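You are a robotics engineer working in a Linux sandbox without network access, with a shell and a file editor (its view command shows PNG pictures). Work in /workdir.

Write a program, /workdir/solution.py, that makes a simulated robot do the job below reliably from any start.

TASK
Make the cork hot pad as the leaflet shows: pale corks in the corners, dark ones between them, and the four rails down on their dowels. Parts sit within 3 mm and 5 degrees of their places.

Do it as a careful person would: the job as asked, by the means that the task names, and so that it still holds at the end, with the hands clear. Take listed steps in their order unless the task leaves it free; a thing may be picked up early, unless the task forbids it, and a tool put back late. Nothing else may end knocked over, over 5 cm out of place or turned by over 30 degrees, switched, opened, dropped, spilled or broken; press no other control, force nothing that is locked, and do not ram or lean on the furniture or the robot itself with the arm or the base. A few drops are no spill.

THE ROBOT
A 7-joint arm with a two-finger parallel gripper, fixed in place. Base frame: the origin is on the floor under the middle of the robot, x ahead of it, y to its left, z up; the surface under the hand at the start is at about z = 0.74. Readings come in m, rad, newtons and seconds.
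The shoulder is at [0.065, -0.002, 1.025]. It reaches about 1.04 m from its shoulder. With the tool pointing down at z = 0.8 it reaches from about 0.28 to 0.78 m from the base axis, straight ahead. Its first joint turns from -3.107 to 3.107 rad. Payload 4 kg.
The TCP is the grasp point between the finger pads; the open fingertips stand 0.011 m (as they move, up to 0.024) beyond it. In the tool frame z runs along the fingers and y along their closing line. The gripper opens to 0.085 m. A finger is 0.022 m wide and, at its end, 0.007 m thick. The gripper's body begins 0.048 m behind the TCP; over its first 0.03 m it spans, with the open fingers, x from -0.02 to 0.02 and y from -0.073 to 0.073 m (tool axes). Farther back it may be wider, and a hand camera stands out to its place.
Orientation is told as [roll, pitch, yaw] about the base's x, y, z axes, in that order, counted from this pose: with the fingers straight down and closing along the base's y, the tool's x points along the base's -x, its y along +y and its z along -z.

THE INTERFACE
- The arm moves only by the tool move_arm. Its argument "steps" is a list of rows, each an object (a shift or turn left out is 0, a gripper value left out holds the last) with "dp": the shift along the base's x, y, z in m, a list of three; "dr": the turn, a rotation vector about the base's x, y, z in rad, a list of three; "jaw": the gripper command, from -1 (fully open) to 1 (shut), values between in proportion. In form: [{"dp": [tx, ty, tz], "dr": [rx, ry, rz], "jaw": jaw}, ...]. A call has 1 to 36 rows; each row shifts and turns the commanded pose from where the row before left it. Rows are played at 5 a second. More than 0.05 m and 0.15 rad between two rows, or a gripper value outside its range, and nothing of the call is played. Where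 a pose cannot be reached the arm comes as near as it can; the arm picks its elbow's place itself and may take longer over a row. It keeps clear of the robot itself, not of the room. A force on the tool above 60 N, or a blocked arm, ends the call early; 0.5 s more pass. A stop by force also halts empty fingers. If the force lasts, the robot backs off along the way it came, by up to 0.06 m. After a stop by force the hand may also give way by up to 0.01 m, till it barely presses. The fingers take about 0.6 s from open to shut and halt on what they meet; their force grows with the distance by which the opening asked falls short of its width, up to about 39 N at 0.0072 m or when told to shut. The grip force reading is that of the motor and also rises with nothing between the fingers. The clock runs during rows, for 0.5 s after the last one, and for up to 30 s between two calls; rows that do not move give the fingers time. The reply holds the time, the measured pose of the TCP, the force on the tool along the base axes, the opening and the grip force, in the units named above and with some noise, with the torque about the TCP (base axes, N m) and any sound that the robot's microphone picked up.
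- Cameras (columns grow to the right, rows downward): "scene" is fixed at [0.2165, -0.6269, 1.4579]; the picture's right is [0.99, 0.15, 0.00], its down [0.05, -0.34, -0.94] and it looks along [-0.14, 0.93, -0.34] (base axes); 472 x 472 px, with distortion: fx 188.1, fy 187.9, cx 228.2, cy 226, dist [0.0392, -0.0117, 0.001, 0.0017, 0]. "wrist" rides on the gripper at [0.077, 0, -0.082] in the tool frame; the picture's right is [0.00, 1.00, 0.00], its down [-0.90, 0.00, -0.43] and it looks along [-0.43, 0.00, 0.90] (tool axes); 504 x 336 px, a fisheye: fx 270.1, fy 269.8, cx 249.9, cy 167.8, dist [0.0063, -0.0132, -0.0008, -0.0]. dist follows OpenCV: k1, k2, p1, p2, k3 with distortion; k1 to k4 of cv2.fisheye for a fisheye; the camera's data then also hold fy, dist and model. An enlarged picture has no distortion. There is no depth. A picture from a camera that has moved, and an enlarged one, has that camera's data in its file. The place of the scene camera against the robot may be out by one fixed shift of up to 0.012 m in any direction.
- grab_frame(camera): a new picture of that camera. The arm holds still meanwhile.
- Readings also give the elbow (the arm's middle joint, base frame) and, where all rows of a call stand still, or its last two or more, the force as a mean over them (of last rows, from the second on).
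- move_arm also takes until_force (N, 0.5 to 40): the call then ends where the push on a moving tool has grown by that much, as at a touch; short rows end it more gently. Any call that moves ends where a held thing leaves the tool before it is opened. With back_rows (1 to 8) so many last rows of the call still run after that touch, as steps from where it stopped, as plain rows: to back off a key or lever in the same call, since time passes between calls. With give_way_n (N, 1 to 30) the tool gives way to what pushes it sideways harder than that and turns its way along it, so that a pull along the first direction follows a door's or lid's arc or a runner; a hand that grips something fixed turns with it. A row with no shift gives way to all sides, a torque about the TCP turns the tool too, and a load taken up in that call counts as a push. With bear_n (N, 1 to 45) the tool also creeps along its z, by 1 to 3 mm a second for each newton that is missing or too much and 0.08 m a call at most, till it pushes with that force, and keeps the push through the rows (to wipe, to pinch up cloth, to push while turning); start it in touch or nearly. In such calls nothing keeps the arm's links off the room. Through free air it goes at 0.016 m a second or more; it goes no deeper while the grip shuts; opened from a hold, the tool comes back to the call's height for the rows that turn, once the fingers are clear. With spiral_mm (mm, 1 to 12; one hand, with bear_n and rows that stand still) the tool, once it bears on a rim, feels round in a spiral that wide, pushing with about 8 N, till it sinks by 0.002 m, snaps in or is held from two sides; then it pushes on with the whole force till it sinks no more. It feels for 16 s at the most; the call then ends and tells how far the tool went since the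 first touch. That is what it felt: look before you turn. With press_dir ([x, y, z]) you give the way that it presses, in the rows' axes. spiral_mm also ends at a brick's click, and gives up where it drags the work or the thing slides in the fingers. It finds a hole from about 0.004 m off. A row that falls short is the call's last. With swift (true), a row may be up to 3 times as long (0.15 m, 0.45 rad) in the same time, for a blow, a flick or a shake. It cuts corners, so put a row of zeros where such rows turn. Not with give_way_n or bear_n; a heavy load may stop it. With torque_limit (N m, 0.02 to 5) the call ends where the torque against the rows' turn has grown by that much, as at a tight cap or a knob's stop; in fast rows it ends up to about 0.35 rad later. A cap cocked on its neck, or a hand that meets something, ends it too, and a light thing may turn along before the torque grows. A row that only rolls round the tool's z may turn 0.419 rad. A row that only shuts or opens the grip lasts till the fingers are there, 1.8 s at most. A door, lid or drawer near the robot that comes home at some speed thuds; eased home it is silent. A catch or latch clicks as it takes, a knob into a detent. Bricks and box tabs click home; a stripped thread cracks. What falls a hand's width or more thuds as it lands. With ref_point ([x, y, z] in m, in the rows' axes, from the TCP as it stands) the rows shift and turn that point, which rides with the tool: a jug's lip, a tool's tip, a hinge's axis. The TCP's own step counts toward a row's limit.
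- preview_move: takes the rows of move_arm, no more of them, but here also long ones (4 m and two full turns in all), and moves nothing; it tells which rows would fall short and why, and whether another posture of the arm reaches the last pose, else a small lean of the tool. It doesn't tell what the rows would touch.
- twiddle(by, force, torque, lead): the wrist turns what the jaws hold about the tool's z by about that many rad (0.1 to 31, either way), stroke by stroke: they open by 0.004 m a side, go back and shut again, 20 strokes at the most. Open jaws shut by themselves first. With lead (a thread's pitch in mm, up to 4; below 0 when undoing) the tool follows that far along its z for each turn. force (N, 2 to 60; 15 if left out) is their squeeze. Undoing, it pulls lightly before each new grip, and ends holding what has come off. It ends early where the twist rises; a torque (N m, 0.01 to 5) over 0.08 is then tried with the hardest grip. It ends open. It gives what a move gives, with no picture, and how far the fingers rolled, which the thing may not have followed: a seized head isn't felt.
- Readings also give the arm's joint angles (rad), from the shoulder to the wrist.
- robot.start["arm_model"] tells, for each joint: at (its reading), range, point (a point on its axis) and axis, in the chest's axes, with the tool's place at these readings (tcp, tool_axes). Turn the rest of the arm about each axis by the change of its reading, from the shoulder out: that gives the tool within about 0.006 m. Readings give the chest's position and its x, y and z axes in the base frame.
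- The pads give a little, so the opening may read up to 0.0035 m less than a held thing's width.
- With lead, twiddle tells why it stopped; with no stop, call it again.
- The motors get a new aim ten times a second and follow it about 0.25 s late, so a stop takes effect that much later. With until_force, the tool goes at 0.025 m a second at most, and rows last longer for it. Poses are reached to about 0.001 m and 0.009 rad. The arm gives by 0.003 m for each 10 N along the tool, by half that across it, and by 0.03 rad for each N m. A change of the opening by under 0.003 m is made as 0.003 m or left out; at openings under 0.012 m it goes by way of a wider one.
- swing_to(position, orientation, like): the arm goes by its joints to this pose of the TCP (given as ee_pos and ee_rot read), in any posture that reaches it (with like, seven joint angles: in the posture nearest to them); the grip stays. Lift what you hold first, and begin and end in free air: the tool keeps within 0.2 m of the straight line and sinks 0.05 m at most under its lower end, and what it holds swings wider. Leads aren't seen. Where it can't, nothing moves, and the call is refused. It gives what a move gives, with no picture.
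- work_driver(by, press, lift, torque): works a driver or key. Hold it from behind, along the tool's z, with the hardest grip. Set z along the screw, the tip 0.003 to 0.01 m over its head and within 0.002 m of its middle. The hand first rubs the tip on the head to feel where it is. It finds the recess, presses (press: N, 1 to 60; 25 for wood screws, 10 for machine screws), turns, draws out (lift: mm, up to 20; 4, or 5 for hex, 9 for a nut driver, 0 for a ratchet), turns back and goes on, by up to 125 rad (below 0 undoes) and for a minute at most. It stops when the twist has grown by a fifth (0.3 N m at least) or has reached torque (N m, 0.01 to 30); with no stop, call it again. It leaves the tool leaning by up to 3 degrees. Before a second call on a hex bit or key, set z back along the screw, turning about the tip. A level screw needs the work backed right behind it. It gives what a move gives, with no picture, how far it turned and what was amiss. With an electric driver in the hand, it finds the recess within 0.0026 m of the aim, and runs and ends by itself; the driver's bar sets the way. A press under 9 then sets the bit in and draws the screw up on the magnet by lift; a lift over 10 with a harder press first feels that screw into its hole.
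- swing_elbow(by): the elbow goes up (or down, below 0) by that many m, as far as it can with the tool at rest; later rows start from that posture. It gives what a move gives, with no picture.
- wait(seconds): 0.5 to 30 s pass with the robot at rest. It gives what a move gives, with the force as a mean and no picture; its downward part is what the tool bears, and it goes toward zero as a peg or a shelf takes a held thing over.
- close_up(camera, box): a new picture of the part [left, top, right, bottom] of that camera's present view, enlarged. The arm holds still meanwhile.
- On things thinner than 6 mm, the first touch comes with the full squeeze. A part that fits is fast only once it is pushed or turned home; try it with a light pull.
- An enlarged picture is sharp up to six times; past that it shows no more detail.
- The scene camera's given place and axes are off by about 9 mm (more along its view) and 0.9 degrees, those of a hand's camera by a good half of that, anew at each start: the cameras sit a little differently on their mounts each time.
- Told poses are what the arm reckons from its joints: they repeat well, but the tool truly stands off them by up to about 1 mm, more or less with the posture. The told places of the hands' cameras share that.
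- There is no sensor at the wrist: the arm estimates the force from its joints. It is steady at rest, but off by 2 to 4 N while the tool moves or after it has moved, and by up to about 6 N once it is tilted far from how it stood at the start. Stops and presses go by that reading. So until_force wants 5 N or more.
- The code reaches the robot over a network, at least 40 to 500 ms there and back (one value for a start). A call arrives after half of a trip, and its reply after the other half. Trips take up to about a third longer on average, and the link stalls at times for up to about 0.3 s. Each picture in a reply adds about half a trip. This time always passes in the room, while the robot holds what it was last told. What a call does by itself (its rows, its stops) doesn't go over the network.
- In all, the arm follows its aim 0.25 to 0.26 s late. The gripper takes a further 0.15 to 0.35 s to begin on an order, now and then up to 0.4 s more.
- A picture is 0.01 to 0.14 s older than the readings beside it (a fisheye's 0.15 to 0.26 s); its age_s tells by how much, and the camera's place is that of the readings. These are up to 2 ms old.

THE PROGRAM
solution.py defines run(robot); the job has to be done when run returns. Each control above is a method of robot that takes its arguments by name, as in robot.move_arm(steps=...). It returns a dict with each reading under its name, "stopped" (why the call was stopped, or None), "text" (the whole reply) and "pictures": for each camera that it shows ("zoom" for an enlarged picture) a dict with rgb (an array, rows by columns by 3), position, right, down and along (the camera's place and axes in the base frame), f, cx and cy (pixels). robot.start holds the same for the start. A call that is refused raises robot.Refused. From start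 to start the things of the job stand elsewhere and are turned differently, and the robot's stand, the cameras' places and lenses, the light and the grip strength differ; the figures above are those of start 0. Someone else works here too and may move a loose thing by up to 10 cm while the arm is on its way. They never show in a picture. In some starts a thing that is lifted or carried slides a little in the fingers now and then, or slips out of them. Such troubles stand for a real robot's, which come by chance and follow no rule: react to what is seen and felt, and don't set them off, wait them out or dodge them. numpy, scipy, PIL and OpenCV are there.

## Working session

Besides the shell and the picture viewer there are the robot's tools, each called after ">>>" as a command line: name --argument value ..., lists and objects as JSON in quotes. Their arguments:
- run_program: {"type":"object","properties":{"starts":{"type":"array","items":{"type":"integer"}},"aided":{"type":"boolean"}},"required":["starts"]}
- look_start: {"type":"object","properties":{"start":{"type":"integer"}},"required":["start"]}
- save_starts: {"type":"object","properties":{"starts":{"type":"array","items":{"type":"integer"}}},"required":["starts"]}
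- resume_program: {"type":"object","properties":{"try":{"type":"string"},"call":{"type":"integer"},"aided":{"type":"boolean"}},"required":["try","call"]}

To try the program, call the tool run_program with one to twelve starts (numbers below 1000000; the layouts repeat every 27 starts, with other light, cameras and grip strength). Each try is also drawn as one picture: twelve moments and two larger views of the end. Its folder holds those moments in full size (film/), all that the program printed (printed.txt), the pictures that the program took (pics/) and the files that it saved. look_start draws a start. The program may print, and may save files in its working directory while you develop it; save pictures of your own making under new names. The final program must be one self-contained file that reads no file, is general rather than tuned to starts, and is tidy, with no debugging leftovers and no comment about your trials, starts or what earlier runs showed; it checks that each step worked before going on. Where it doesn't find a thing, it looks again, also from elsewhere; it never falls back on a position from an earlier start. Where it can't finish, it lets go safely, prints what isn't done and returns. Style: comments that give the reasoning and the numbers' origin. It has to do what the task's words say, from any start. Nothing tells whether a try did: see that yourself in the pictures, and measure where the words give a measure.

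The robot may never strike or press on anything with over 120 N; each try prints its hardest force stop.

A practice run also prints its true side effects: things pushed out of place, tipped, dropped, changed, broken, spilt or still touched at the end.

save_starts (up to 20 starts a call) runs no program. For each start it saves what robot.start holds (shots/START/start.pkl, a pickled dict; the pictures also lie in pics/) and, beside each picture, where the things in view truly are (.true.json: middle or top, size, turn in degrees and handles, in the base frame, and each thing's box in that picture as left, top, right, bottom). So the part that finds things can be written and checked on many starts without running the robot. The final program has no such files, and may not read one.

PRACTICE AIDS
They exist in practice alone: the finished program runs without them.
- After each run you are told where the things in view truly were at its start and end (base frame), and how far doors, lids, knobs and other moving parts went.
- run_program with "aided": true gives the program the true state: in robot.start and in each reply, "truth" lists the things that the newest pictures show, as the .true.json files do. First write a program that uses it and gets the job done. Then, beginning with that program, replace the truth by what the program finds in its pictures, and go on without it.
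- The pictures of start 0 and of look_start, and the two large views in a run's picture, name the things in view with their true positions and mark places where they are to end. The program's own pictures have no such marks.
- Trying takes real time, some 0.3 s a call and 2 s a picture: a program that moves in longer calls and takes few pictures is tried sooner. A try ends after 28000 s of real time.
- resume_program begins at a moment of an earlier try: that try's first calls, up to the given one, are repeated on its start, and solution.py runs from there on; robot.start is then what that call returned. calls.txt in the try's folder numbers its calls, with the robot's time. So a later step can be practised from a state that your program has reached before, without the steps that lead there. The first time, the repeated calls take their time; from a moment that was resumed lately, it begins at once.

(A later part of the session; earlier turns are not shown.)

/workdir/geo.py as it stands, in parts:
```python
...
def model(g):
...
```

```bash
mkdir -p /workdir/src; cd /workdir
cat > src/a_head.py <<'E'
"""Assemble the cork hot pad: sixteen corks into their pockets, four rails onto their dowels.

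Everything is found with the wrist camera, whose mount is first calibrated on the base's centre
tile. Each part is looked at again just before it is taken, the base just before a part is set
down, and each part once more when it is in place. Lengths are in metres, angles in radians.
"""
from dataclasses import dataclass, field, replace

import cv2
import numpy as np
from scipy.optimize import least_squares

# ---- The kit, measured in enlarged pictures. Heights count from the table. The base's frame has
# ---- x along the pale corks, to the right, and y away from the robot.
PLATE_HALF, PLATE_TOP = 0.098, 0.010
CELL, WALL, WALL_TOP = 0.052, 0.0025, 0.020
TILE_HALF, TILE_TOP = 0.0235, 0.028
DOT_OFFSET, BLUE_DOT_R, YELLOW_DOT_R = 0.01245, 0.00525, 0.00577
TILE_BORDER = (0.02024, 0.02196)
DOWEL_R, DOWEL_TOP = 0.003, 0.024
CORK_LEN, CORK_R, CORK_BEVEL = 0.045, 0.0105, 0.001
RAIL_LEN, RAIL_W, RAIL_H = 0.176, 0.018, 0.016
HOLE_OFFSET, HOLE_R = 0.060, 0.0036
RAIL_SEAT = (0.009, -0.0885)      # middle of the front rail; the others follow as a pinwheel

# ---- The robot, from its data sheet.
TABLE_GUESS = 0.74                # only a first value; the calibration measures the table
DOWN = np.diag([-1.0, 1.0, -1.0])  # tool axes with the fingers straight down and yaw 0
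UP = np.array([0.0, 0.0, 1.0])
CAMERA_AT = np.array([0.0765, 0.0, -0.0817])
CAMERA_AXES = np.array([[0, 1, 0], [-0.9027, 0, -0.4303], [-0.4303, 0, 0.9027]]).T
MAX_OPENING = 0.085
FINGER_WIDTH = 0.022


class Trouble(Exception):
    """A step did not work and cannot be mended where it happened."""


# ------------------------------------------------------------------------------------ geometry

def turn(vector):
    """Rotation matrix of a rotation vector."""
    return cv2.Rodrigues(np.asarray(vector, float))[0]


def turn_vector(matrix):
    """Rotation vector of a rotation by less than half a turn; exact for tiny ones too."""
    skew = np.array([matrix[2, 1] - matrix[1, 2], matrix[0, 2] - matrix[2, 0],
                     matrix[1, 0] - matrix[0, 1]]) / 2
    sine = np.linalg.norm(skew)
    return skew if sine < 1e-9 else skew / sine * np.arctan2(sine, (np.trace(matrix) - 1) / 2)


def about_z(angle):
    return turn([0.0, 0.0, angle])


def heading(angle):
    return np.array([np.cos(angle), np.sin(angle), 0.0])


def unit(v):
    return v / np.maximum(np.linalg.norm(v, axis=-1, keepdims=True), 1e-12)


def wrap(angle, period=2 * np.pi):
    return (angle + period / 2) % period - period / 2


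@dataclass(frozen=True)
class Pose:
    """A place p and axes R (as columns)."""
    p: np.ndarray
    R: np.ndarray

    @staticmethod
    def flat(p, yaw):
        return Pose(np.asarray(p, float), about_z(yaw))

    @property
    def yaw(self):
        return np.arctan2(self.R[1, 0], self.R[0, 0])

    def at(self, points):
        """Outer coordinates of points given in this frame."""
        return np.asarray(points, float) @ self.R.T + self.p

    def local(self, points):
        return (np.asarray(points, float) - self.p) @ self.R

    def __matmul__(self, other):
        return Pose(self.at(other.p), self.R @ other.R)

    def inverse(self):
        return Pose(-self.p @ self.R, self.R.T)

    def shifted(self, by):
        return Pose(self.p + by, self.R)

    def raised(self, by):
        return self.shifted(UP * by)

    def swung(self, vector, about):
        """This pose turned by a rotation vector about a point."""
        rotation = turn(vector)
        return Pose(about + rotation @ (self.p - about), rotation @ self.R)

    def nudged(self, step):
        """This pose shifted by step[:3] and turned by step[3:], both in its own axes."""
        return self @ Pose(np.asarray(step[:3], float), turn(step[3:]))


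def tool_pose(p, yaw, lean=(0.0, 0.0, 0.0)):
    return Pose(np.asarray(p, float), turn(lean) @ about_z(yaw) @ DOWN)


def yaw_and_lean(pose):
    """Splits a tool's orientation into a yaw and a level rotation vector that follows it."""
    axis = np.cross(-UP, pose.R[:, 2])
    lean = unit(axis) * np.arctan2(np.linalg.norm(axis), -pose.R[2, 2])
    upright = turn(-lean) @ pose.R @ DOWN
    return np.arctan2(upright[1, 0], upright[0, 0]), lean


def tip_depth(opening):
    """How far the fingertips stand beyond the TCP. They swing on 57 mm links, from 11 mm when
    open to 24 mm when shut; touching down at five openings bears this curve out to 0.3 mm."""
    return np.sqrt(0.05715 ** 2 - (opening / 2 - 0.0058) ** 2) - 0.0329

E
cat > src/b_arm.py <<'E'

# ----------------------------------------------------------------------------------------- arm

class Arm:
    """Moves the tool between poses and keeps track of the pose last commanded."""

    REACH = 0.722            # shoulder to wrist; the stretched arm has 0.735
    DEAD_ZONE = np.radians(25)   # joint 7 ends where the camera faces the robot's own axis

    def __init__(self, robot):
        self.robot = robot
        self.model = {key: np.array(value) for key, value in robot.start["arm_model"].items()}
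        self.chest = np.array(robot.start["chest position"])
        points = self.model["point"]
        self.shoulder = self.chest + [points[0][0], points[0][1], points[1][2]]
        self.hand_length = np.linalg.norm(self.model["tcp"] - points[5])
        self._read(robot.start)
        self.aim = self.pose

    def _read(self, reply):
        roll, pitch, yaw = reply["ee_rot"]
        rotation = about_z(yaw) @ turn([0, pitch, 0]) @ turn([roll, 0, 0]) @ DOWN
        self.pose = Pose(np.array(reply["ee_pos"], float), rotation)
        self.joints = np.array(reply["joint angles"], float)
        self.opening = reply["opening"]
        self.force = np.array(reply.get("mean force", reply["ft_force"]), float)
        self.stopped = reply["stopped"]

    def wrist(self, pose):
        """The wrist's centre, seen from the shoulder."""
        return pose.p - self.hand_length * pose.R[:, 2] - self.shoulder

    def azimuth(self, point):
        return np.arctan2(point[1] - self.shoulder[1], point[0] - self.shoulder[0])

    def winding(self, pose):
        """The tool's yaw, unwrapped so that moving between two values never passes joint 7's end."""
        azimuth = self.azimuth(self.wrist(pose) + self.shoulder)
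        return azimuth - (azimuth - yaw_and_lean(pose)[0]) % (2 * np.pi), azimuth

    def in_reach(self, pose):
        return 0.27 < np.linalg.norm(self.wrist(pose)) <= self.REACH

    def can_take(self, pose):
        yaw, azimuth = self.winding(pose)
        return self.in_reach(pose) and abs(wrap(yaw - azimuth)) > self.DEAD_ZONE

    def leaned_into_reach(self, pose, about, axis=None, limit=0.7, rise=0.0):
        """The pose leaned as little as needed about a point (and about a given axis, if any) so
        that it is in reach, also when raised by rise. None if no lean up to limit will do."""
        outward = heading(self.azimuth(about))
        best_axis = np.cross(outward, UP)
        axis = best_axis if axis is None else axis * np.copysign(1.0, axis @ best_axis)
        for angle in np.arange(0.0, limit + 1e-6, 0.01):
            leaned = pose.swung(axis * angle, about)
            if self.in_reach(leaned) and self.in_reach(leaned.raised(rise)):
                return leaned
        return None

    def between(self, start, goal, step=0.04):
        """Poses along a straight move, one for each row; rows may turn 0.15 rad at most."""
        (yaw0, _), (yaw1, _) = self.winding(start), self.winding(goal)
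        lean0, lean1 = yaw_and_lean(start)[1], yaw_and_lean(goal)[1]
        angle = abs(yaw1 - yaw0) + np.linalg.norm(lean1 - lean0)
        count = int(max(np.linalg.norm(goal.p - start.p) / step, angle / min(0.14, 5 * step))) + 1
        return [tool_pose(start.p + t * (goal.p - start.p), yaw0 + t * (yaw1 - yaw0),
                          lean0 + t * (lean1 - lean0)) for t in np.arange(1, count + 1) / count]

    def move(self, *goals, step=0.04, opening=None, rest=1, **guards):
        """Goes straight from goal to goal, then rests for some rows. True unless it was stopped."""
        poses = [self.aim]
        for goal in goals:
            poses += self.between(poses[-1], goal, step)
        poses += [poses[-1]] * rest
        rows = [{"dp": (b.p - a.p).tolist(), "dr": turn_vector(b.R @ a.R.T).tolist()}
                for a, b in zip(poses, poses[1:])]
        if opening is not None:
            rows[0]["jaw"] = float(np.clip(1 - 2 * opening / MAX_OPENING, -1, 1))
        for first in range(0, len(rows), 36):
            self._read(self.robot.move_arm(steps=rows[first:first + 36], **guards))
            self.aim = poses[min(first + 36, len(rows))]
            if self.stopped or np.linalg.norm(self.pose.p - self.aim.p) > 0.012:
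                self.aim = self.pose
                self.stopped = self.stopped or "fell short"
                return False
        return True

    def settle(self):
        """Lets the reckoned aim follow the readings a little, in free air, so it cannot drift.
        Single readings scatter about the aim by 0.3 mm and a quarter of a degree."""
        error = np.r_[self.aim.local(self.pose.p), turn_vector(self.aim.R.T @ self.pose.R)]
        self.aim = self.aim.nudged(0.2 * error)

    def set_fingers(self, opening):
        """The fingers may start 0.75 s late and need up to 0.6 s; the reply comes 0.5 s after."""
        return self.move(opening=opening, rest=5)

    def forward(self, joints):
        pose = Pose(np.zeros(3), np.eye(3))
        for axis, point, angle in zip(self.model["axis"], self.model["point"], joints - self.model["at"]):
            rotation = turn(unit(axis) * angle)
            pose = pose @ Pose(point - rotation @ point, rotation)
        return (pose @ Pose(self.model["tcp"], self.model["tool_axes"].T)).shifted(self.chest)

    def swing(self, goal):
        """Goes by the joints into the plain elbow-up posture at goal. For free air only."""
        yaw, azimuth = self.winding(goal)

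        def miss(joints):
            pose = self.forward(joints)
            return np.r_[pose.p - goal.p, 0.3 * (pose.R - goal.R).ravel(), 0.01 * joints[2]]

        like = least_squares(miss, [azimuth, 0.6, 0, 1.3, 0, 1.2, np.pi + yaw - azimuth]).x
        r = goal.R @ DOWN
        angles = [np.arctan2(r[2, 1], r[2, 2]), -np.arcsin(r[2, 0]), np.arctan2(r[1, 0], r[0, 0])]
        self._read(self.robot.swing_to(position=goal.p.tolist(), like=like.tolist(),
                                       orientation=[float(a) for a in angles]))
        self.aim = self.pose if self.stopped else goal

    def raise_elbow(self):
        """Turning the tool lets the elbow wander sideways; this brings it back on top."""
        if abs(self.joints[2]) > 0.6:
            try:
                self._read(self.robot.swing_elbow(by=0.2))
            except self.robot.Refused:
                pass

E
cat > src/c_view.py <<'E'

# -------------------------------------------------------------------------------------- camera

class View:
    """A wrist picture with its geometry. mount corrects the camera's told place and axes."""

    def __init__(self, picture, mount=np.zeros(6)):
        self.rgb = np.asarray(picture["rgb"])
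        axes = np.array([picture["right"], picture["down"], picture["along"]], float).T
        u, _, vt = np.linalg.svd(axes)
        self.told = Pose(np.array(picture["position"], float), u @ vt)
        self.camera = self.told.nudged(mount)
        # The camera's place is told more finely than the tool's, so the tool is taken from it.
        self.tool = self.told @ Pose(CAMERA_AT, CAMERA_AXES).inverse()
        self.focal = np.array([picture["f"], picture.get("fy", picture["f"])], float)
        self.centre = np.array([picture["cx"], picture["cy"]], float)
        self.fisheye = np.array(picture["dist"], float) if picture.get("model") == "fisheye" else None
        self.smooth = cv2.GaussianBlur(self.rgb.astype(np.float32), (0, 0), 0.7)

    def project(self, points, camera=None):
        """Pixels of points (of any leading shape)."""
        v = (camera or self.camera).local(points)
        if self.fisheye is None:
            return v[..., :2] / np.maximum(v[..., 2:], 1e-3) * self.focal + self.centre
        radius = np.maximum(np.hypot(v[..., 0], v[..., 1]), 1e-9)
        angle = np.minimum(np.arctan2(radius, v[..., 2]), 1.5)
        angle = angle * np.polyval(np.r_[self.fisheye[::-1], 1.0], angle ** 2)
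        return v[..., :2] * (angle / radius)[..., None] * self.focal + self.centre

    def inside(self, pixels, margin=2):
        height, width = self.rgb.shape[:2]
        return ((pixels >= margin) & (pixels < [width - 1 - margin, height - 1 - margin])).all(-1)

    def sample(self, pixels, image=None):
        """Colours at a two-dimensional array of pixels."""
        pixels = pixels.astype(np.float32)
        return cv2.remap(self.smooth if image is None else image, pixels, None, cv2.INTER_LINEAR,
                         borderMode=cv2.BORDER_REPLICATE)

E
cat > x4.py <<'E'
import pickle
def run(robot):
    A=Arm(robot)
    T=robot.start['truth']; T=T['things'] if isinstance(T,dict) else T
    b=[t for t in T if t['name']=='hot pad base'][0]
    base=Pose.flat([*b['centre'][:2],0.74],np.radians(b['yaw']))
    log=dict(truth=T,cal=[],survey=[],start=robot.start['pictures'])
    az=A.azimuth(A.pose.p)
    A.swing(tool_pose(A.shoulder+heading(0.7)*0.45-[0,0,0.02],0.7-np.pi/2))
    tile=base.at([0,0,TILE_TOP])
    for dy,dist,pitch in ((0,0.22,-0.35),(0,0.22,0.35),(-90,0.24,0),(-180,0.22,0.35),(-180,0.22,-0.35)):
        R=about_z(base.yaw+np.radians(dy))@turn([0,pitch,0])@DOWN
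        sight=R@CAMERA_AXES@unit(np.array([0,-0.15,1]))
        pose=A.leaned_into_reach(Pose(tile-sight*dist-R@CAMERA_AT,R),tile)
        ok=A.move(pose,rest=2)
        print(ok,A.stopped,A.joints,np.round(A.pose.p-pose.p,4))
        log['cal'].append(robot.close_up(camera='wrist',box=[90,0,410,290])['pictures']['zoom'])
    for x in (0.42,0.24,0.06,-0.12,-0.30):
        pose=tool_pose(base.at([x-0.077,-0.10,0.22]),base.yaw-np.pi)
        pose=A.leaned_into_reach(pose,base.at([x-0.15,-0.10,0]))
        ok=A.move(pose,rest=2); j=A.joints.copy(); A.raise_elbow()
        print(ok,A.stopped,j,A.joints,np.round(A.pose.p-pose.p,4))
        log['survey'].append(robot.grab_frame(camera='wrist')['pictures']['wrist'])
    pickle.dump(log,open('log.pkl','wb'))
E
cat src/a_head.py src/b_arm.py src/c_view.py x4.py > solution.py
```

```text
(no output)
```

>>> run_program --starts '[33,43,52,42]' --aided true

```text
start 33: the program ran to its end; ended at 32 s after 21 calls; force stops 0; side effects: none; picture: runs/008_start33/film.png
truly, at the start (base frame, m): hot pad base middle [0.567, 0.453, 0.754], turned -43.0 degrees; frame rail middle [0.504, 0.306, 0.748], turned -40.0 degrees; frame rail middle [0.387, 0.327, 0.748], turned -58.0 degrees; frame rail middle [0.31, 0.688, 0.748], turned 32.0 degrees; frame rail middle [0.741, 0.156, 0.748], turned 35.0 degrees; pale wine cork middle [0.755, 0.265, 0.751], turned -87.0 degrees; pale wine cork middle [0.401, 0.521, 0.751], turned -46.0 degrees; pale wine cork middle [0.449, 0.633, 0.751], turned -51.0 degrees; pale wine cork middle [0.579, 0.13, 0.751], turned -30.0 degrees; pale wine cork middle [0.36, 0.578, 0.751], turned -64.0 degrees; pale wine cork middle [0.397, 0.413, 0.751], turned 111.0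 degrees; pale wine cork middle [0.534, 0.625, 0.751], turned -40.0 degrees; pale wine cork middle [0.632, 0.313, 0.751], turned -53.0 degrees; dark wine cork middle [0.756, 0.418, 0.751], turned -47.0 degrees; dark wine cork middle [0.375, 0.489, 0.751], turned -45.0 degrees; dark wine cork middle [0.3, 0.436, 0.751], turned -29.0 degrees
truly, at the end (base frame, m): hot pad base middle [0.567, 0.453, 0.754], turned -43.0 degrees; frame rail middle [0.504, 0.306, 0.748], turned -40.0 degrees; frame rail middle [0.387, 0.327, 0.748], turned -58.0 degrees; frame rail middle [0.31, 0.688, 0.748], turned 32.0 degrees; frame rail middle [0.741, 0.156, 0.748], turned 35.0 degrees; pale wine cork middle [0.755, 0.265, 0.751], turned -87.0 degrees; pale wine cork middle [0.401, 0.521, 0.751], turned -46.0 degrees; pale wine cork middle [0.449, 0.633, 0.751], turned -51.0 degrees; pale wine cork middle [0.579, 0.13, 0.751], turned -30.0 degrees; pale wine cork middle [0.36, 0.578, 0.751], turned -64.0 degrees; pale wine cork middle [0.397, 0.413, 0.751], turned 111.0 degrees; pale wine cork middle [0.534, 0.625, 0.751], turned -40.0 degrees; pale wine cork middle [0.632, 0.313, 0.751], turned -53.0 degrees; dark wine cork middle [0.756, 0.418, 0.751], turned -47.0 degrees; dark wine cork middle [0.375, 0.489, 0.751], turned -45.0 degrees; dark wine cork middle [0.3, 0.436, 0.751], turned -29.0 degrees
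True None [0.962 1.068 0.106 0.641 0.258 1.466 1.452] [ 0.0003  0.0003 -0.0003]
True None [ 0.461  1.211 -0.225  0.37  -0.131  1.649  1.838] [ 0.0006  0.0001 -0.0001]
True None [ 0.761  1.023  0.136  0.607 -0.119  1.513  0.134] [ 0.0006  0.0006 -0.0007]
True None [ 1.119  1.112  0.583  0.637 -0.169  1.471 -1.567] [0.0001 0.0006 0.0005]
True None [ 0.574  1.173  0.246  0.412 -0.557  1.674 -1.244] [0.0003 0.0006 0.0005]
True None [ 0.271  1.054  0.372  0.403 -0.335  1.655 -0.876] [ 0.271  1.054  0.372  0.403 -0.335  1.655 -0.876] [0.0003 0.0008 0.0004]
True None [ 0.611  0.838  0.422  0.888 -0.312  1.468 -1.038] [ 0.611  0.838  0.422  0.888 -0.312  1.468 -1.038] [0.0008 0.001  0.0005]
True None [ 0.941  0.726  0.417  1.11  -0.279  1.36  -1.312] [ 0.941  0.726  0.417  1.11  -0.279  1.36  -1.312] [0.0005 0.0007 0.0004]
True None [ 1.239  0.764  0.428  1.038 -0.295  1.395 -1.621] [ 1.239  0.764  0.428  1.038 -0.295  1.395 -1.621] [ 0.0005  0.001  -0.0004]
True None [ 1.426  0.967  0.403  0.611 -0.328  1.602 -1.951] [ 1.426  0.967  0.403  0.611 -0.328  1.602 -1.951] [0.0006 0.0014 0.0002]

start 43: the program ran to its end; ended at 31 s after 22 calls; force stops 0; side effects: none; picture: runs/008_start43/film.png
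truly, at the start (base frame, m): hot pad base middle [0.488, 0.431, 0.754], turned -42.0 degrees; frame rail middle [0.408, 0.319, 0.748], turned -40.0 degrees; frame rail middle [0.369, 0.258, 0.748], turned -47.0 degrees; frame rail middle [0.183, 0.591, 0.748], turned 62.0 degrees; frame rail middle [0.819, 0.233, 0.748], turned 21.0 degrees; pale wine cork middle [0.669, 0.278, 0.751], turned -40.0 degrees; pale wine cork middle [0.322, 0.507, 0.751], turned -44.0 degrees; pale wine cork middle [0.34, 0.676, 0.751], turned -10.0 degrees; pale wine cork middle [0.691, 0.17, 0.751], turned -51.0 degrees; pale wine cork middle [0.204, 0.472, 0.751], turned -67.0 degrees; pale wine cork middle [0.275, 0.431, 0.751], turned -61.0 degrees; pale wine cork middle [0.404, 0.599, 0.751], turned -29.0 degrees; pale wine cork middle [0.575, 0.257, 0.751], turned -50.0 degrees; dark wine cork middle [0.731, 0.285, 0.751], turned -44.0 degrees; dark wine cork middle [0.388, 0.538, 0.751], turned -36.0 degrees; dark wine cork middle [0.237, 0.394, 0.751], turned -46.0 degrees
truly, at the end (base frame, m): hot pad base middle [0.488, 0.431, 0.754], turned -42.0 degrees; frame rail middle [0.408, 0.319, 0.748], turned -40.0 degrees; frame rail middle [0.369, 0.258, 0.748], turned -47.0 degrees; frame rail middle [0.183, 0.591, 0.748], turned 62.0 degrees; frame rail middle [0.819, 0.233, 0.748], turned 21.0 degrees; pale wine cork middle [0.669, 0.278, 0.751], turned -40.0 degrees; pale wine cork middle [0.322, 0.507, 0.751], turned -44.0 degrees; pale wine cork middle [0.34, 0.676, 0.751], turned -10.0 degrees; pale wine cork middle [0.691, 0.17, 0.751], turned -51.0 degrees; pale wine cork middle [0.204, 0.472, 0.751], turned -67.0 degrees; pale wine cork middle [0.275, 0.431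, 0.751], turned -61.0 degrees; pale wine cork middle [0.404, 0.599, 0.751], turned -29.0 degrees; pale wine cork middle [0.575, 0.257, 0.751], turned -50.0 degrees; dark wine cork middle [0.731, 0.285, 0.751], turned -44.0 degrees; dark wine cork middle [0.388, 0.538, 0.751], turned -36.0 degrees; dark wine cork middle [0.237, 0.394, 0.751], turned -46.0 degrees
True None [1.042 0.871 0.065 1.063 0.305 1.279 1.314] [-0.0001 -0.0002 -0.0002]
True None [ 0.436  0.949 -0.237  0.955 -0.15   1.342  1.864] [-0.      0.0004 -0.0004]
True None [ 0.911  0.799  0.271  1.086 -0.202  1.281  0.178] [-0.0007  0.0001  0.    ]
True None [ 1.375  0.977  0.787  1.068 -0.29   1.285 -1.51 ] [ 0.0006 -0.0004 -0.0002]
True None [ 0.749  0.929  0.449  1.    -0.682  1.456 -1.03 ] [ 0.0004 -0.      0.    ]
True None [ 0.417  0.883  0.595  0.843 -0.449  1.515 -0.716] [ 0.417  0.883  0.595  0.843 -0.449  1.515 -0.716] [ 0.      0.0003 -0.0004]
True None [ 0.819  0.667  0.641  1.292 -0.391  1.307 -0.913] [ 0.599  0.618  0.225  1.279 -0.134  1.258 -1.105] [-0.      0.0006  0.0002]
True None [ 0.935  0.538  0.199  1.421 -0.106  1.194 -1.456] [ 0.935  0.538  0.199  1.421 -0.106  1.194 -1.456] [-0.0006  0.0005 -0.0001]
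True None [ 1.251  0.597  0.168  1.314 -0.098  1.239 -1.812] [ 1.251  0.597  0.168  1.314 -0.098  1.239 -1.812] [-0.0008 -0.     -0.0005]
True None [ 1.503  0.806  0.157  0.916 -0.113  1.428 -2.108] [ 1.503  0.806  0.157  0.916 -0.113  1.428 -2.108] [-0.001   0.0006 -0.0003]

start 52: the program ran to its end; ended at 30 s after 22 calls; force stops 0; side effects: none; picture: runs/008_start52/film.png
truly, at the start (base frame, m): hot pad base middle [0.561, 0.392, 0.754], turned -46.0 degrees; frame rail middle [0.448, 0.285, 0.748], turned -46.0 degrees; frame rail middle [0.317, 0.335, 0.748], turned -45.0 degrees; frame rail middle [0.322, 0.69, 0.748], turned 51.0 degrees; frame rail middle [0.788, 0.144, 0.748], turned 48.0 degrees; pale wine cork middle [0.736, 0.204, 0.751], turned -77.0 degrees; pale wine cork middle [0.381, 0.485, 0.751], turned -70.0 degrees; pale wine cork middle [0.387, 0.629, 0.751], turned -37.0 degrees; pale wine cork middle [0.518, 0.141, 0.751], turned -27.0 degrees; pale wine cork middle [0.326, 0.532, 0.751], turned -37.0 degrees; pale wine cork middle [0.335, 0.439, 0.751], turned -7.0 degrees; pale wine cork middle [0.522, 0.551, 0.751], turned -55.0 degrees; pale wine cork middle [0.619, 0.224, 0.751], turned -40.0 degrees; dark wine cork middle [0.782, 0.26, 0.751], turned -71.0 degrees; dark wine cork middle [0.478, 0.511, 0.751], turned -33.0 degrees; dark wine cork middle [0.219, 0.455, 0.751], turned 56.0 degrees
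truly, at the end (base frame, m): hot pad base middle [0.561, 0.392, 0.754], turned -46.0 degrees; frame rail middle [0.448, 0.285, 0.748], turned -46.0 degrees; frame rail middle [0.317, 0.335, 0.748], turned -45.0 degrees; frame rail middle [0.322, 0.69, 0.748], turned 51.0 degrees; frame rail middle [0.788, 0.144, 0.748], turned 48.0 degrees; pale wine cork middle [0.736, 0.204, 0.751], turned -77.0 degrees; pale wine cork middle [0.381, 0.485, 0.751], turned -70.0 degrees; pale wine cork middle [0.387, 0.629, 0.751], turned -37.0 degrees; pale wine cork middle [0.518, 0.141, 0.751], turned -27.0 degrees; pale wine cork middle [0.326, 0.532, 0.751], turned -37.0 degrees; pale wine cork middle [0.335, 0.439, 0.751], turned -7.0 degrees; pale wine cork middle [0.522, 0.551, 0.751], turned -55.0 degrees; pale wine cork middle [0.619, 0.224, 0.751], turned -40.0 degrees; dark wine cork middle [0.782, 0.26, 0.751], turned -71.0 degrees; dark wine cork middle [0.478, 0.511, 0.751], turned -33.0 degrees; dark wine cork middle [0.219, 0.455, 0.751], turned 56.0 degrees
True None [0.92  0.929 0.098 0.942 0.279 1.318 1.403] [ 0.0001  0.0004 -0.0003]
True None [ 0.347  1.054 -0.234  0.723 -0.133  1.477  1.885] [ 0.0001 -0.0003  0.0002]
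True None [ 0.756  0.878  0.243  0.923 -0.188  1.36   0.211] [-0.     -0.0004 -0.0004]
True None [ 1.197  1.012  0.75   0.962 -0.278  1.316 -1.475] [ 0.0001 -0.0009  0.0001]
True None [ 0.585  1.025  0.41   0.771 -0.663  1.559 -1.072] [ 0.0006 -0.0013 -0.0002]
True None [ 0.23   1.031  0.548  0.492 -0.463  1.677 -0.78 ] [ 0.23   1.031  0.548  0.492 -0.463  1.677 -0.78 ] [ 0.0003 -0.0005 -0.0006]
True None [ 0.648  0.754  0.614  1.117 -0.414  1.388 -0.895] [ 0.377  0.71   0.04   1.098 -0.028  1.333 -1.143] [ 0.0006 -0.0004  0.    ]
True None [ 0.689  0.6    0.03   1.306 -0.017  1.237 -1.461] [ 0.689  0.6    0.03   1.306 -0.017  1.237 -1.461] [ 0.0002 -0.001  -0.0007]
True None [ 1.014  0.634  0.016  1.243 -0.009  1.265 -1.801] [ 1.014  0.634  0.016  1.243 -0.009  1.265 -1.801] [ 0.0006 -0.0003 -0.0005]
True None [ 1.302  0.812  0.019  0.904 -0.014  1.426 -2.089] [ 1.302  0.812  0.019  0.904 -0.014  1.426 -2.089] [ 0.0001 -0.0006 -0.0006]

start 42: the program ran to its end; ended at 30 s after 21 calls; force stops 0; side effects: none; picture: runs/008_start42/film.png
truly, at the start (base frame, m): hot pad base middle [0.571, 0.388, 0.754], turned -41.0 degrees; frame rail middle [0.474, 0.269, 0.748], turned -45.0 degrees; frame rail middle [0.481, 0.186, 0.748], turned -39.0 degrees; frame rail middle [0.272, 0.51, 0.748], turned 56.0 degrees; frame rail middle [0.888, 0.166, 0.748], turned 23.0 degrees; pale wine cork middle [0.789, 0.316, 0.751], turned -61.0 degrees; pale wine cork middle [0.377, 0.297, 0.751], turned -66.0 degrees; pale wine cork middle [0.446, 0.617, 0.751], turned 40.0 degrees; pale wine cork middle [0.691, 0.061, 0.751], turned -68.0 degrees; pale wine cork middle [0.4, 0.464, 0.751], turned -60.0 degrees; pale wine cork middle [0.379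, 0.409, 0.751], turned -33.0 degrees; pale wine cork middle [0.472, 0.531, 0.751], turned -37.0 degrees; pale wine cork middle [0.668, 0.209, 0.751], turned -49.0 degrees; dark wine cork middle [0.75, 0.188, 0.751], turned -56.0 degrees; dark wine cork middle [0.453, 0.48, 0.751], turned -40.0 degrees; dark wine cork middle [0.304, 0.427, 0.751], turned -147.0 degrees
truly, at the end (base frame, m): hot pad base middle [0.571, 0.388, 0.754], turned -41.0 degrees; frame rail middle [0.474, 0.269, 0.748], turned -45.0 degrees; frame rail middle [0.481, 0.186, 0.748], turned -39.0 degrees; frame rail middle [0.272, 0.51, 0.748], turned 56.0 degrees; frame rail middle [0.888, 0.166, 0.748], turned 23.0 degrees; pale wine cork middle [0.789, 0.316, 0.751], turned -61.0 degrees; pale wine cork middle [0.377, 0.297, 0.751], turned -66.0 degrees; pale wine cork middle [0.446, 0.617, 0.751], turned 40.0 degrees; pale wine cork middle [0.691, 0.061, 0.751], turned -68.0 degrees; pale wine cork middle [0.4, 0.464, 0.751], turned -60.0 degrees; pale wine cork middle [0.379, 0.409, 0.751], turned -33.0 degrees; pale wine cork middle [0.472, 0.531, 0.751], turned -37.0 degrees; pale wine cork middle [0.668, 0.209, 0.751], turned -49.0 degrees; dark wine cork middle [0.75, 0.188, 0.751], turned -56.0 degrees; dark wine cork middle [0.453, 0.48, 0.751], turned -40.0 degrees; dark wine cork middle [0.304, 0.427, 0.751], turned -147.0 degrees
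True None [0.906 0.902 0.094 1.    0.293 1.251 1.484] [ 0.0001 -0.0001 -0.0001]
True None [ 0.367  1.133 -0.227  0.543 -0.115  1.604  1.953] [-0.0002 -0.0002 -0.    ]
True None [ 0.728  0.895  0.215  0.885 -0.171  1.375  0.298] [ 0.0003  0.0008 -0.0003]
True None [ 1.197  0.984  0.73   1.019 -0.251  1.248 -1.389] [-0.0002  0.0013  0.0002]
True None [ 0.552  1.087  0.382  0.621 -0.639  1.646 -1.045] [-0.0003  0.0006  0.0003]
True None [ 0.215  1.061  0.541  0.408 -0.489  1.663 -0.721] [ 0.215  1.061  0.541  0.408 -0.489  1.663 -0.721] [-0.0004  0.0004  0.0004]
True None [ 0.585  0.806  0.56   0.99  -0.396  1.436 -0.836] [ 0.585  0.806  0.56   0.99  -0.396  1.436 -0.836] [-0.0007  0.0011 -0.0001]
True None [ 0.963  0.653  0.586  1.297 -0.354  1.295 -1.093] [ 0.963  0.653  0.586  1.297 -0.354  1.295 -1.093] [-0.0012  0.001   0.0001]
True None [ 1.307  0.635  0.586  1.328 -0.347  1.281 -1.428] [ 1.307  0.635  0.586  1.328 -0.347  1.281 -1.428] [-0.0004  0.0007 -0.0002]
True None [ 1.548  0.75   0.548  1.098 -0.367  1.386 -1.773] [ 1.548  0.75   0.548  1.098 -0.367  1.386 -1.773] [-0.001   0.0007  0.0001]
```

```bash
cd /workdir; ls; ls src runs
```

```text
geo.py
geo2.py
lay.py
lib0.py
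mm.py
mont.py
pics
runs
sc.py
shots
solution.py
src
start0
v
x1.py
x2.py
x3.py
x4.py
runs:
002_start1
003_start6
005_start3
006_start2
007_start3
008_start33
008_start42
008_start43
008_start52

src:
a_head.py
b_arm.py
c_view.py
```

```bash
cd /workdir; cat src/a_head.py src/b_arm.py src/c_view.py
```

```text
"""Assemble the cork hot pad: sixteen corks into their pockets, four rails onto their dowels.

Everything is found with the wrist camera, whose mount is first calibrated on the base's centre
tile. Each part is looked at again just before it is taken, the base just before a part is set
down, and each part once more when it is in place. Lengths are in metres, angles in radians.
"""
from dataclasses import dataclass, field, replace

import cv2
import numpy as np
from scipy.optimize import least_squares

# ---- The kit, measured in enlarged pictures. Heights count from the table. The base's frame has
# ---- x along the pale corks, to the right, and y away from the robot.
PLATE_HALF, PLATE_TOP = 0.098, 0.010
CELL, WALL, WALL_TOP = 0.052, 0.0025, 0.020
TILE_HALF, TILE_TOP = 0.0235, 0.028
DOT_OFFSET, BLUE_DOT_R, YELLOW_DOT_R = 0.01245, 0.00525, 0.00577
TILE_BORDER = (0.02024, 0.02196)
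DOWEL_R, DOWEL_TOP = 0.003, 0.024
CORK_LEN, CORK_R, CORK_BEVEL = 0.045, 0.0105, 0.001
RAIL_LEN, RAIL_W, RAIL_H = 0.176, 0.018, 0.016
HOLE_OFFSET, HOLE_R = 0.060, 0.0036
RAIL_SEAT = (0.009, -0.0885)      # middle of the front rail; the others follow as a pinwheel

# ---- The robot, from its data sheet.
TABLE_GUESS = 0.74                # only a first value; the calibration measures the table
DOWN = np.diag([-1.0, 1.0, -1.0])  # tool axes with the fingers straight down and yaw 0
UP = np.array([0.0, 0.0, 1.0])
CAMERA_AT = np.array([0.0765, 0.0, -0.0817])
CAMERA_AXES = np.array([[0, 1, 0], [-0.9027, 0, -0.4303], [-0.4303, 0, 0.9027]]).T
MAX_OPENING = 0.085
FINGER_WIDTH = 0.022


class Trouble(Exception):
    """A step did not work and cannot be mended where it happened."""


# ------------------------------------------------------------------------------------ geometry

def turn(vector):
    """Rotation matrix of a rotation vector."""
    return cv2.Rodrigues(np.asarray(vector, float))[0]


def turn_vector(matrix):
    """Rotation vector of a rotation by less than half a turn; exact for tiny ones too."""
    skew = np.array([matrix[2, 1] - matrix[1, 2], matrix[0, 2] - matrix[2, 0],
                     matrix[1, 0] - matrix[0, 1]]) / 2
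    sine = np.linalg.norm(skew)
    return skew if sine < 1e-9 else skew / sine * np.arctan2(sine, (np.trace(matrix) - 1) / 2)


def about_z(angle):
    return turn([0.0, 0.0, angle])


def heading(angle):
    return np.array([np.cos(angle), np.sin(angle), 0.0])


def unit(v):
    return v / np.maximum(np.linalg.norm(v, axis=-1, keepdims=True), 1e-12)


def wrap(angle, period=2 * np.pi):
    return (angle + period / 2) % period - period / 2


@dataclass(frozen=True)
class Pose:
    """A place p and axes R (as columns)."""
    p: np.ndarray
    R: np.ndarray

    @staticmethod
    def flat(p, yaw):
        return Pose(np.asarray(p, float), about_z(yaw))

    @property
    def yaw(self):
        return np.arctan2(self.R[1, 0], self.R[0, 0])

    def at(self, points):
        """Outer coordinates of points given in this frame."""
        return np.asarray(points, float) @ self.R.T + self.p

    def local(self, points):
        return (np.asarray(points, float) - self.p) @ self.R

    def __matmul__(self, other):
        return Pose(self.at(other.p), self.R @ other.R)

    def inverse(self):
        return Pose(-self.p @ self.R, self.R.T)

    def shifted(self, by):
        return Pose(self.p + by, self.R)

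    def raised(self, by):
        return self.shifted(UP * by)

    def swung(self, vector, about):
        """This pose turned by a rotation vector about a point."""
        rotation = turn(vector)
        return Pose(about + rotation @ (self.p - about), rotation @ self.R)

    def nudged(self, step):
        """This pose shifted by step[:3] and turned by step[3:], both in its own axes."""
        return self @ Pose(np.asarray(step[:3], float), turn(step[3:]))


def tool_pose(p, yaw, lean=(0.0, 0.0, 0.0)):
    return Pose(np.asarray(p, float), turn(lean) @ about_z(yaw) @ DOWN)


def yaw_and_lean(pose):
    """Splits a tool's orientation into a yaw and a level rotation vector that follows it."""
    axis = np.cross(-UP, pose.R[:, 2])
    lean = unit(axis) * np.arctan2(np.linalg.norm(axis), -pose.R[2, 2])
    upright = turn(-lean) @ pose.R @ DOWN
    return np.arctan2(upright[1, 0], upright[0, 0]), lean


def tip_depth(opening):
    """How far the fingertips stand beyond the TCP. They swing on 57 mm links, from 11 mm when
    open to 24 mm when shut; touching down at five openings bears this curve out to 0.3 mm."""
    return np.sqrt(0.05715 ** 2 - (opening / 2 - 0.0058) ** 2) - 0.0329


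# ----------------------------------------------------------------------------------------- arm

class Arm:
    """Moves the tool between poses and keeps track of the pose last commanded."""

    REACH = 0.722            # shoulder to wrist; the stretched arm has 0.735
    DEAD_ZONE = np.radians(25)   # joint 7 ends where the camera faces the robot's own axis

    def __init__(self, robot):
        self.robot = robot
        self.model = {key: np.array(value) for key, value in robot.start["arm_model"].items()}
        self.chest = np.array(robot.start["chest position"])
        points = self.model["point"]
        self.shoulder = self.chest + [points[0][0], points[0][1], points[1][2]]
        self.hand_length = np.linalg.norm(self.model["tcp"] - points[5])
        self._read(robot.start)
        self.aim = self.pose

    def _read(self, reply):
        roll, pitch, yaw = reply["ee_rot"]
        rotation = about_z(yaw) @ turn([0, pitch, 0]) @ turn([roll, 0, 0]) @ DOWN
        self.pose = Pose(np.array(reply["ee_pos"], float), rotation)
        self.joints = np.array(reply["joint angles"], float)
        self.opening = reply["opening"]
        self.force = np.array(reply.get("mean force", reply["ft_force"]), float)
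        self.stopped = reply["stopped"]

    def wrist(self, pose):
        """The wrist's centre, seen from the shoulder."""
        return pose.p - self.hand_length * pose.R[:, 2] - self.shoulder

    def azimuth(self, point):
        return np.arctan2(point[1] - self.shoulder[1], point[0] - self.shoulder[0])

    def winding(self, pose):
        """The tool's yaw, unwrapped so that moving between two values never passes joint 7's end."""
        azimuth = self.azimuth(self.wrist(pose) + self.shoulder)
        return azimuth - (azimuth - yaw_and_lean(pose)[0]) % (2 * np.pi), azimuth

    def in_reach(self, pose):
        return 0.27 < np.linalg.norm(self.wrist(pose)) <= self.REACH

    def can_take(self, pose):
        yaw, azimuth = self.winding(pose)
        return self.in_reach(pose) and abs(wrap(yaw - azimuth)) > self.DEAD_ZONE

    def leaned_into_reach(self, pose, about, axis=None, limit=0.7, rise=0.0):
        """The pose leaned as little as needed about a point (and about a given axis, if any) so
        that it is in reach, also when raised by rise. None if no lean up to limit will do."""
        outward = heading(self.azimuth(about))
        best_axis = np.cross(outward, UP)
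        axis = best_axis if axis is None else axis * np.copysign(1.0, axis @ best_axis)
        for angle in np.arange(0.0, limit + 1e-6, 0.01):
            leaned = pose.swung(axis * angle, about)
            if self.in_reach(leaned) and self.in_reach(leaned.raised(rise)):
                return leaned
        return None

    def between(self, start, goal, step=0.04):
        """Poses along a straight move, one for each row; rows may turn 0.15 rad at most."""
        (yaw0, _), (yaw1, _) = self.winding(start), self.winding(goal)
        lean0, lean1 = yaw_and_lean(start)[1], yaw_and_lean(goal)[1]
        angle = abs(yaw1 - yaw0) + np.linalg.norm(lean1 - lean0)
        count = int(max(np.linalg.norm(goal.p - start.p) / step, angle / min(0.14, 5 * step))) + 1
        return [tool_pose(start.p + t * (goal.p - start.p), yaw0 + t * (yaw1 - yaw0),
                          lean0 + t * (lean1 - lean0)) for t in np.arange(1, count + 1) / count]

    def move(self, *goals, step=0.04, opening=None, rest=1, **guards):
        """Goes straight from goal to goal, then rests for some rows. True unless it was stopped."""
        poses = [self.aim]
        for goal in goals:
            poses += self.between(poses[-1], goal, step)
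        poses += [poses[-1]] * rest
        rows = [{"dp": (b.p - a.p).tolist(), "dr": turn_vector(b.R @ a.R.T).tolist()}
                for a, b in zip(poses, poses[1:])]
        if opening is not None:
            rows[0]["jaw"] = float(np.clip(1 - 2 * opening / MAX_OPENING, -1, 1))
        for first in range(0, len(rows), 36):
            self._read(self.robot.move_arm(steps=rows[first:first + 36], **guards))
            self.aim = poses[min(first + 36, len(rows))]
            if self.stopped or np.linalg.norm(self.pose.p - self.aim.p) > 0.012:
                self.aim = self.pose
                self.stopped = self.stopped or "fell short"
                return False
        return True

    def settle(self):
        """Lets the reckoned aim follow the readings a little, in free air, so it cannot drift.
        Single readings scatter about the aim by 0.3 mm and a quarter of a degree."""
        error = np.r_[self.aim.local(self.pose.p), turn_vector(self.aim.R.T @ self.pose.R)]
        self.aim = self.aim.nudged(0.2 * error)

    def set_fingers(self, opening):
        """The fingers may start 0.75 s late and need up to 0.6 s; the reply comes 0.5 s after."""
        return self.move(opening=opening, rest=5)

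    def forward(self, joints):
        pose = Pose(np.zeros(3), np.eye(3))
        for axis, point, angle in zip(self.model["axis"], self.model["point"], joints - self.model["at"]):
            rotation = turn(unit(axis) * angle)
            pose = pose @ Pose(point - rotation @ point, rotation)
        return (pose @ Pose(self.model["tcp"], self.model["tool_axes"].T)).shifted(self.chest)

    def swing(self, goal):
        """Goes by the joints into the plain elbow-up posture at goal. For free air only."""
        yaw, azimuth = self.winding(goal)

        def miss(joints):
            pose = self.forward(joints)
            return np.r_[pose.p - goal.p, 0.3 * (pose.R - goal.R).ravel(), 0.01 * joints[2]]

        like = least_squares(miss, [azimuth, 0.6, 0, 1.3, 0, 1.2, np.pi + yaw - azimuth]).x
        r = goal.R @ DOWN
        angles = [np.arctan2(r[2, 1], r[2, 2]), -np.arcsin(r[2, 0]), np.arctan2(r[1, 0], r[0, 0])]
        self._read(self.robot.swing_to(position=goal.p.tolist(), like=like.tolist(),
                                       orientation=[float(a) for a in angles]))
        self.aim = self.pose if self.stopped else goal

    def raise_elbow(self):
        """Turning the tool lets the elbow wander sideways; this brings it back on top."""
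        if abs(self.joints[2]) > 0.6:
            try:
                self._read(self.robot.swing_elbow(by=0.2))
            except self.robot.Refused:
                pass


# -------------------------------------------------------------------------------------- camera

class View:
    """A wrist picture with its geometry. mount corrects the camera's told place and axes."""

    def __init__(self, picture, mount=np.zeros(6)):
        self.rgb = np.asarray(picture["rgb"])
        axes = np.array([picture["right"], picture["down"], picture["along"]], float).T
        u, _, vt = np.linalg.svd(axes)
        self.told = Pose(np.array(picture["position"], float), u @ vt)
        self.camera = self.told.nudged(mount)
        # The camera's place is told more finely than the tool's, so the tool is taken from it.
        self.tool = self.told @ Pose(CAMERA_AT, CAMERA_AXES).inverse()
        self.focal = np.array([picture["f"], picture.get("fy", picture["f"])], float)
        self.centre = np.array([picture["cx"], picture["cy"]], float)
        self.fisheye = np.array(picture["dist"], float) if picture.get("model") == "fisheye" else None
        self.smooth = cv2.GaussianBlur(self.rgb.astype(np.float32), (0, 0), 0.7)

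    def project(self, points, camera=None):
        """Pixels of points (of any leading shape)."""
        v = (camera or self.camera).local(points)
        if self.fisheye is None:
            return v[..., :2] / np.maximum(v[..., 2:], 1e-3) * self.focal + self.centre
        radius = np.maximum(np.hypot(v[..., 0], v[..., 1]), 1e-9)
        angle = np.minimum(np.arctan2(radius, v[..., 2]), 1.5)
        angle = angle * np.polyval(np.r_[self.fisheye[::-1], 1.0], angle ** 2)
        return v[..., :2] * (angle / radius)[..., None] * self.focal + self.centre

    def inside(self, pixels, margin=2):
        height, width = self.rgb.shape[:2]
        return ((pixels >= margin) & (pixels < [width - 1 - margin, height - 1 - margin])).all(-1)

    def sample(self, pixels, image=None):
        """Colours at a two-dimensional array of pixels."""
        pixels = pixels.astype(np.float32)
        return cv2.remap(self.smooth if image is None else image, pixels, None, cv2.INTER_LINEAR,
                         borderMode=cv2.BORDER_REPLICATE)
```

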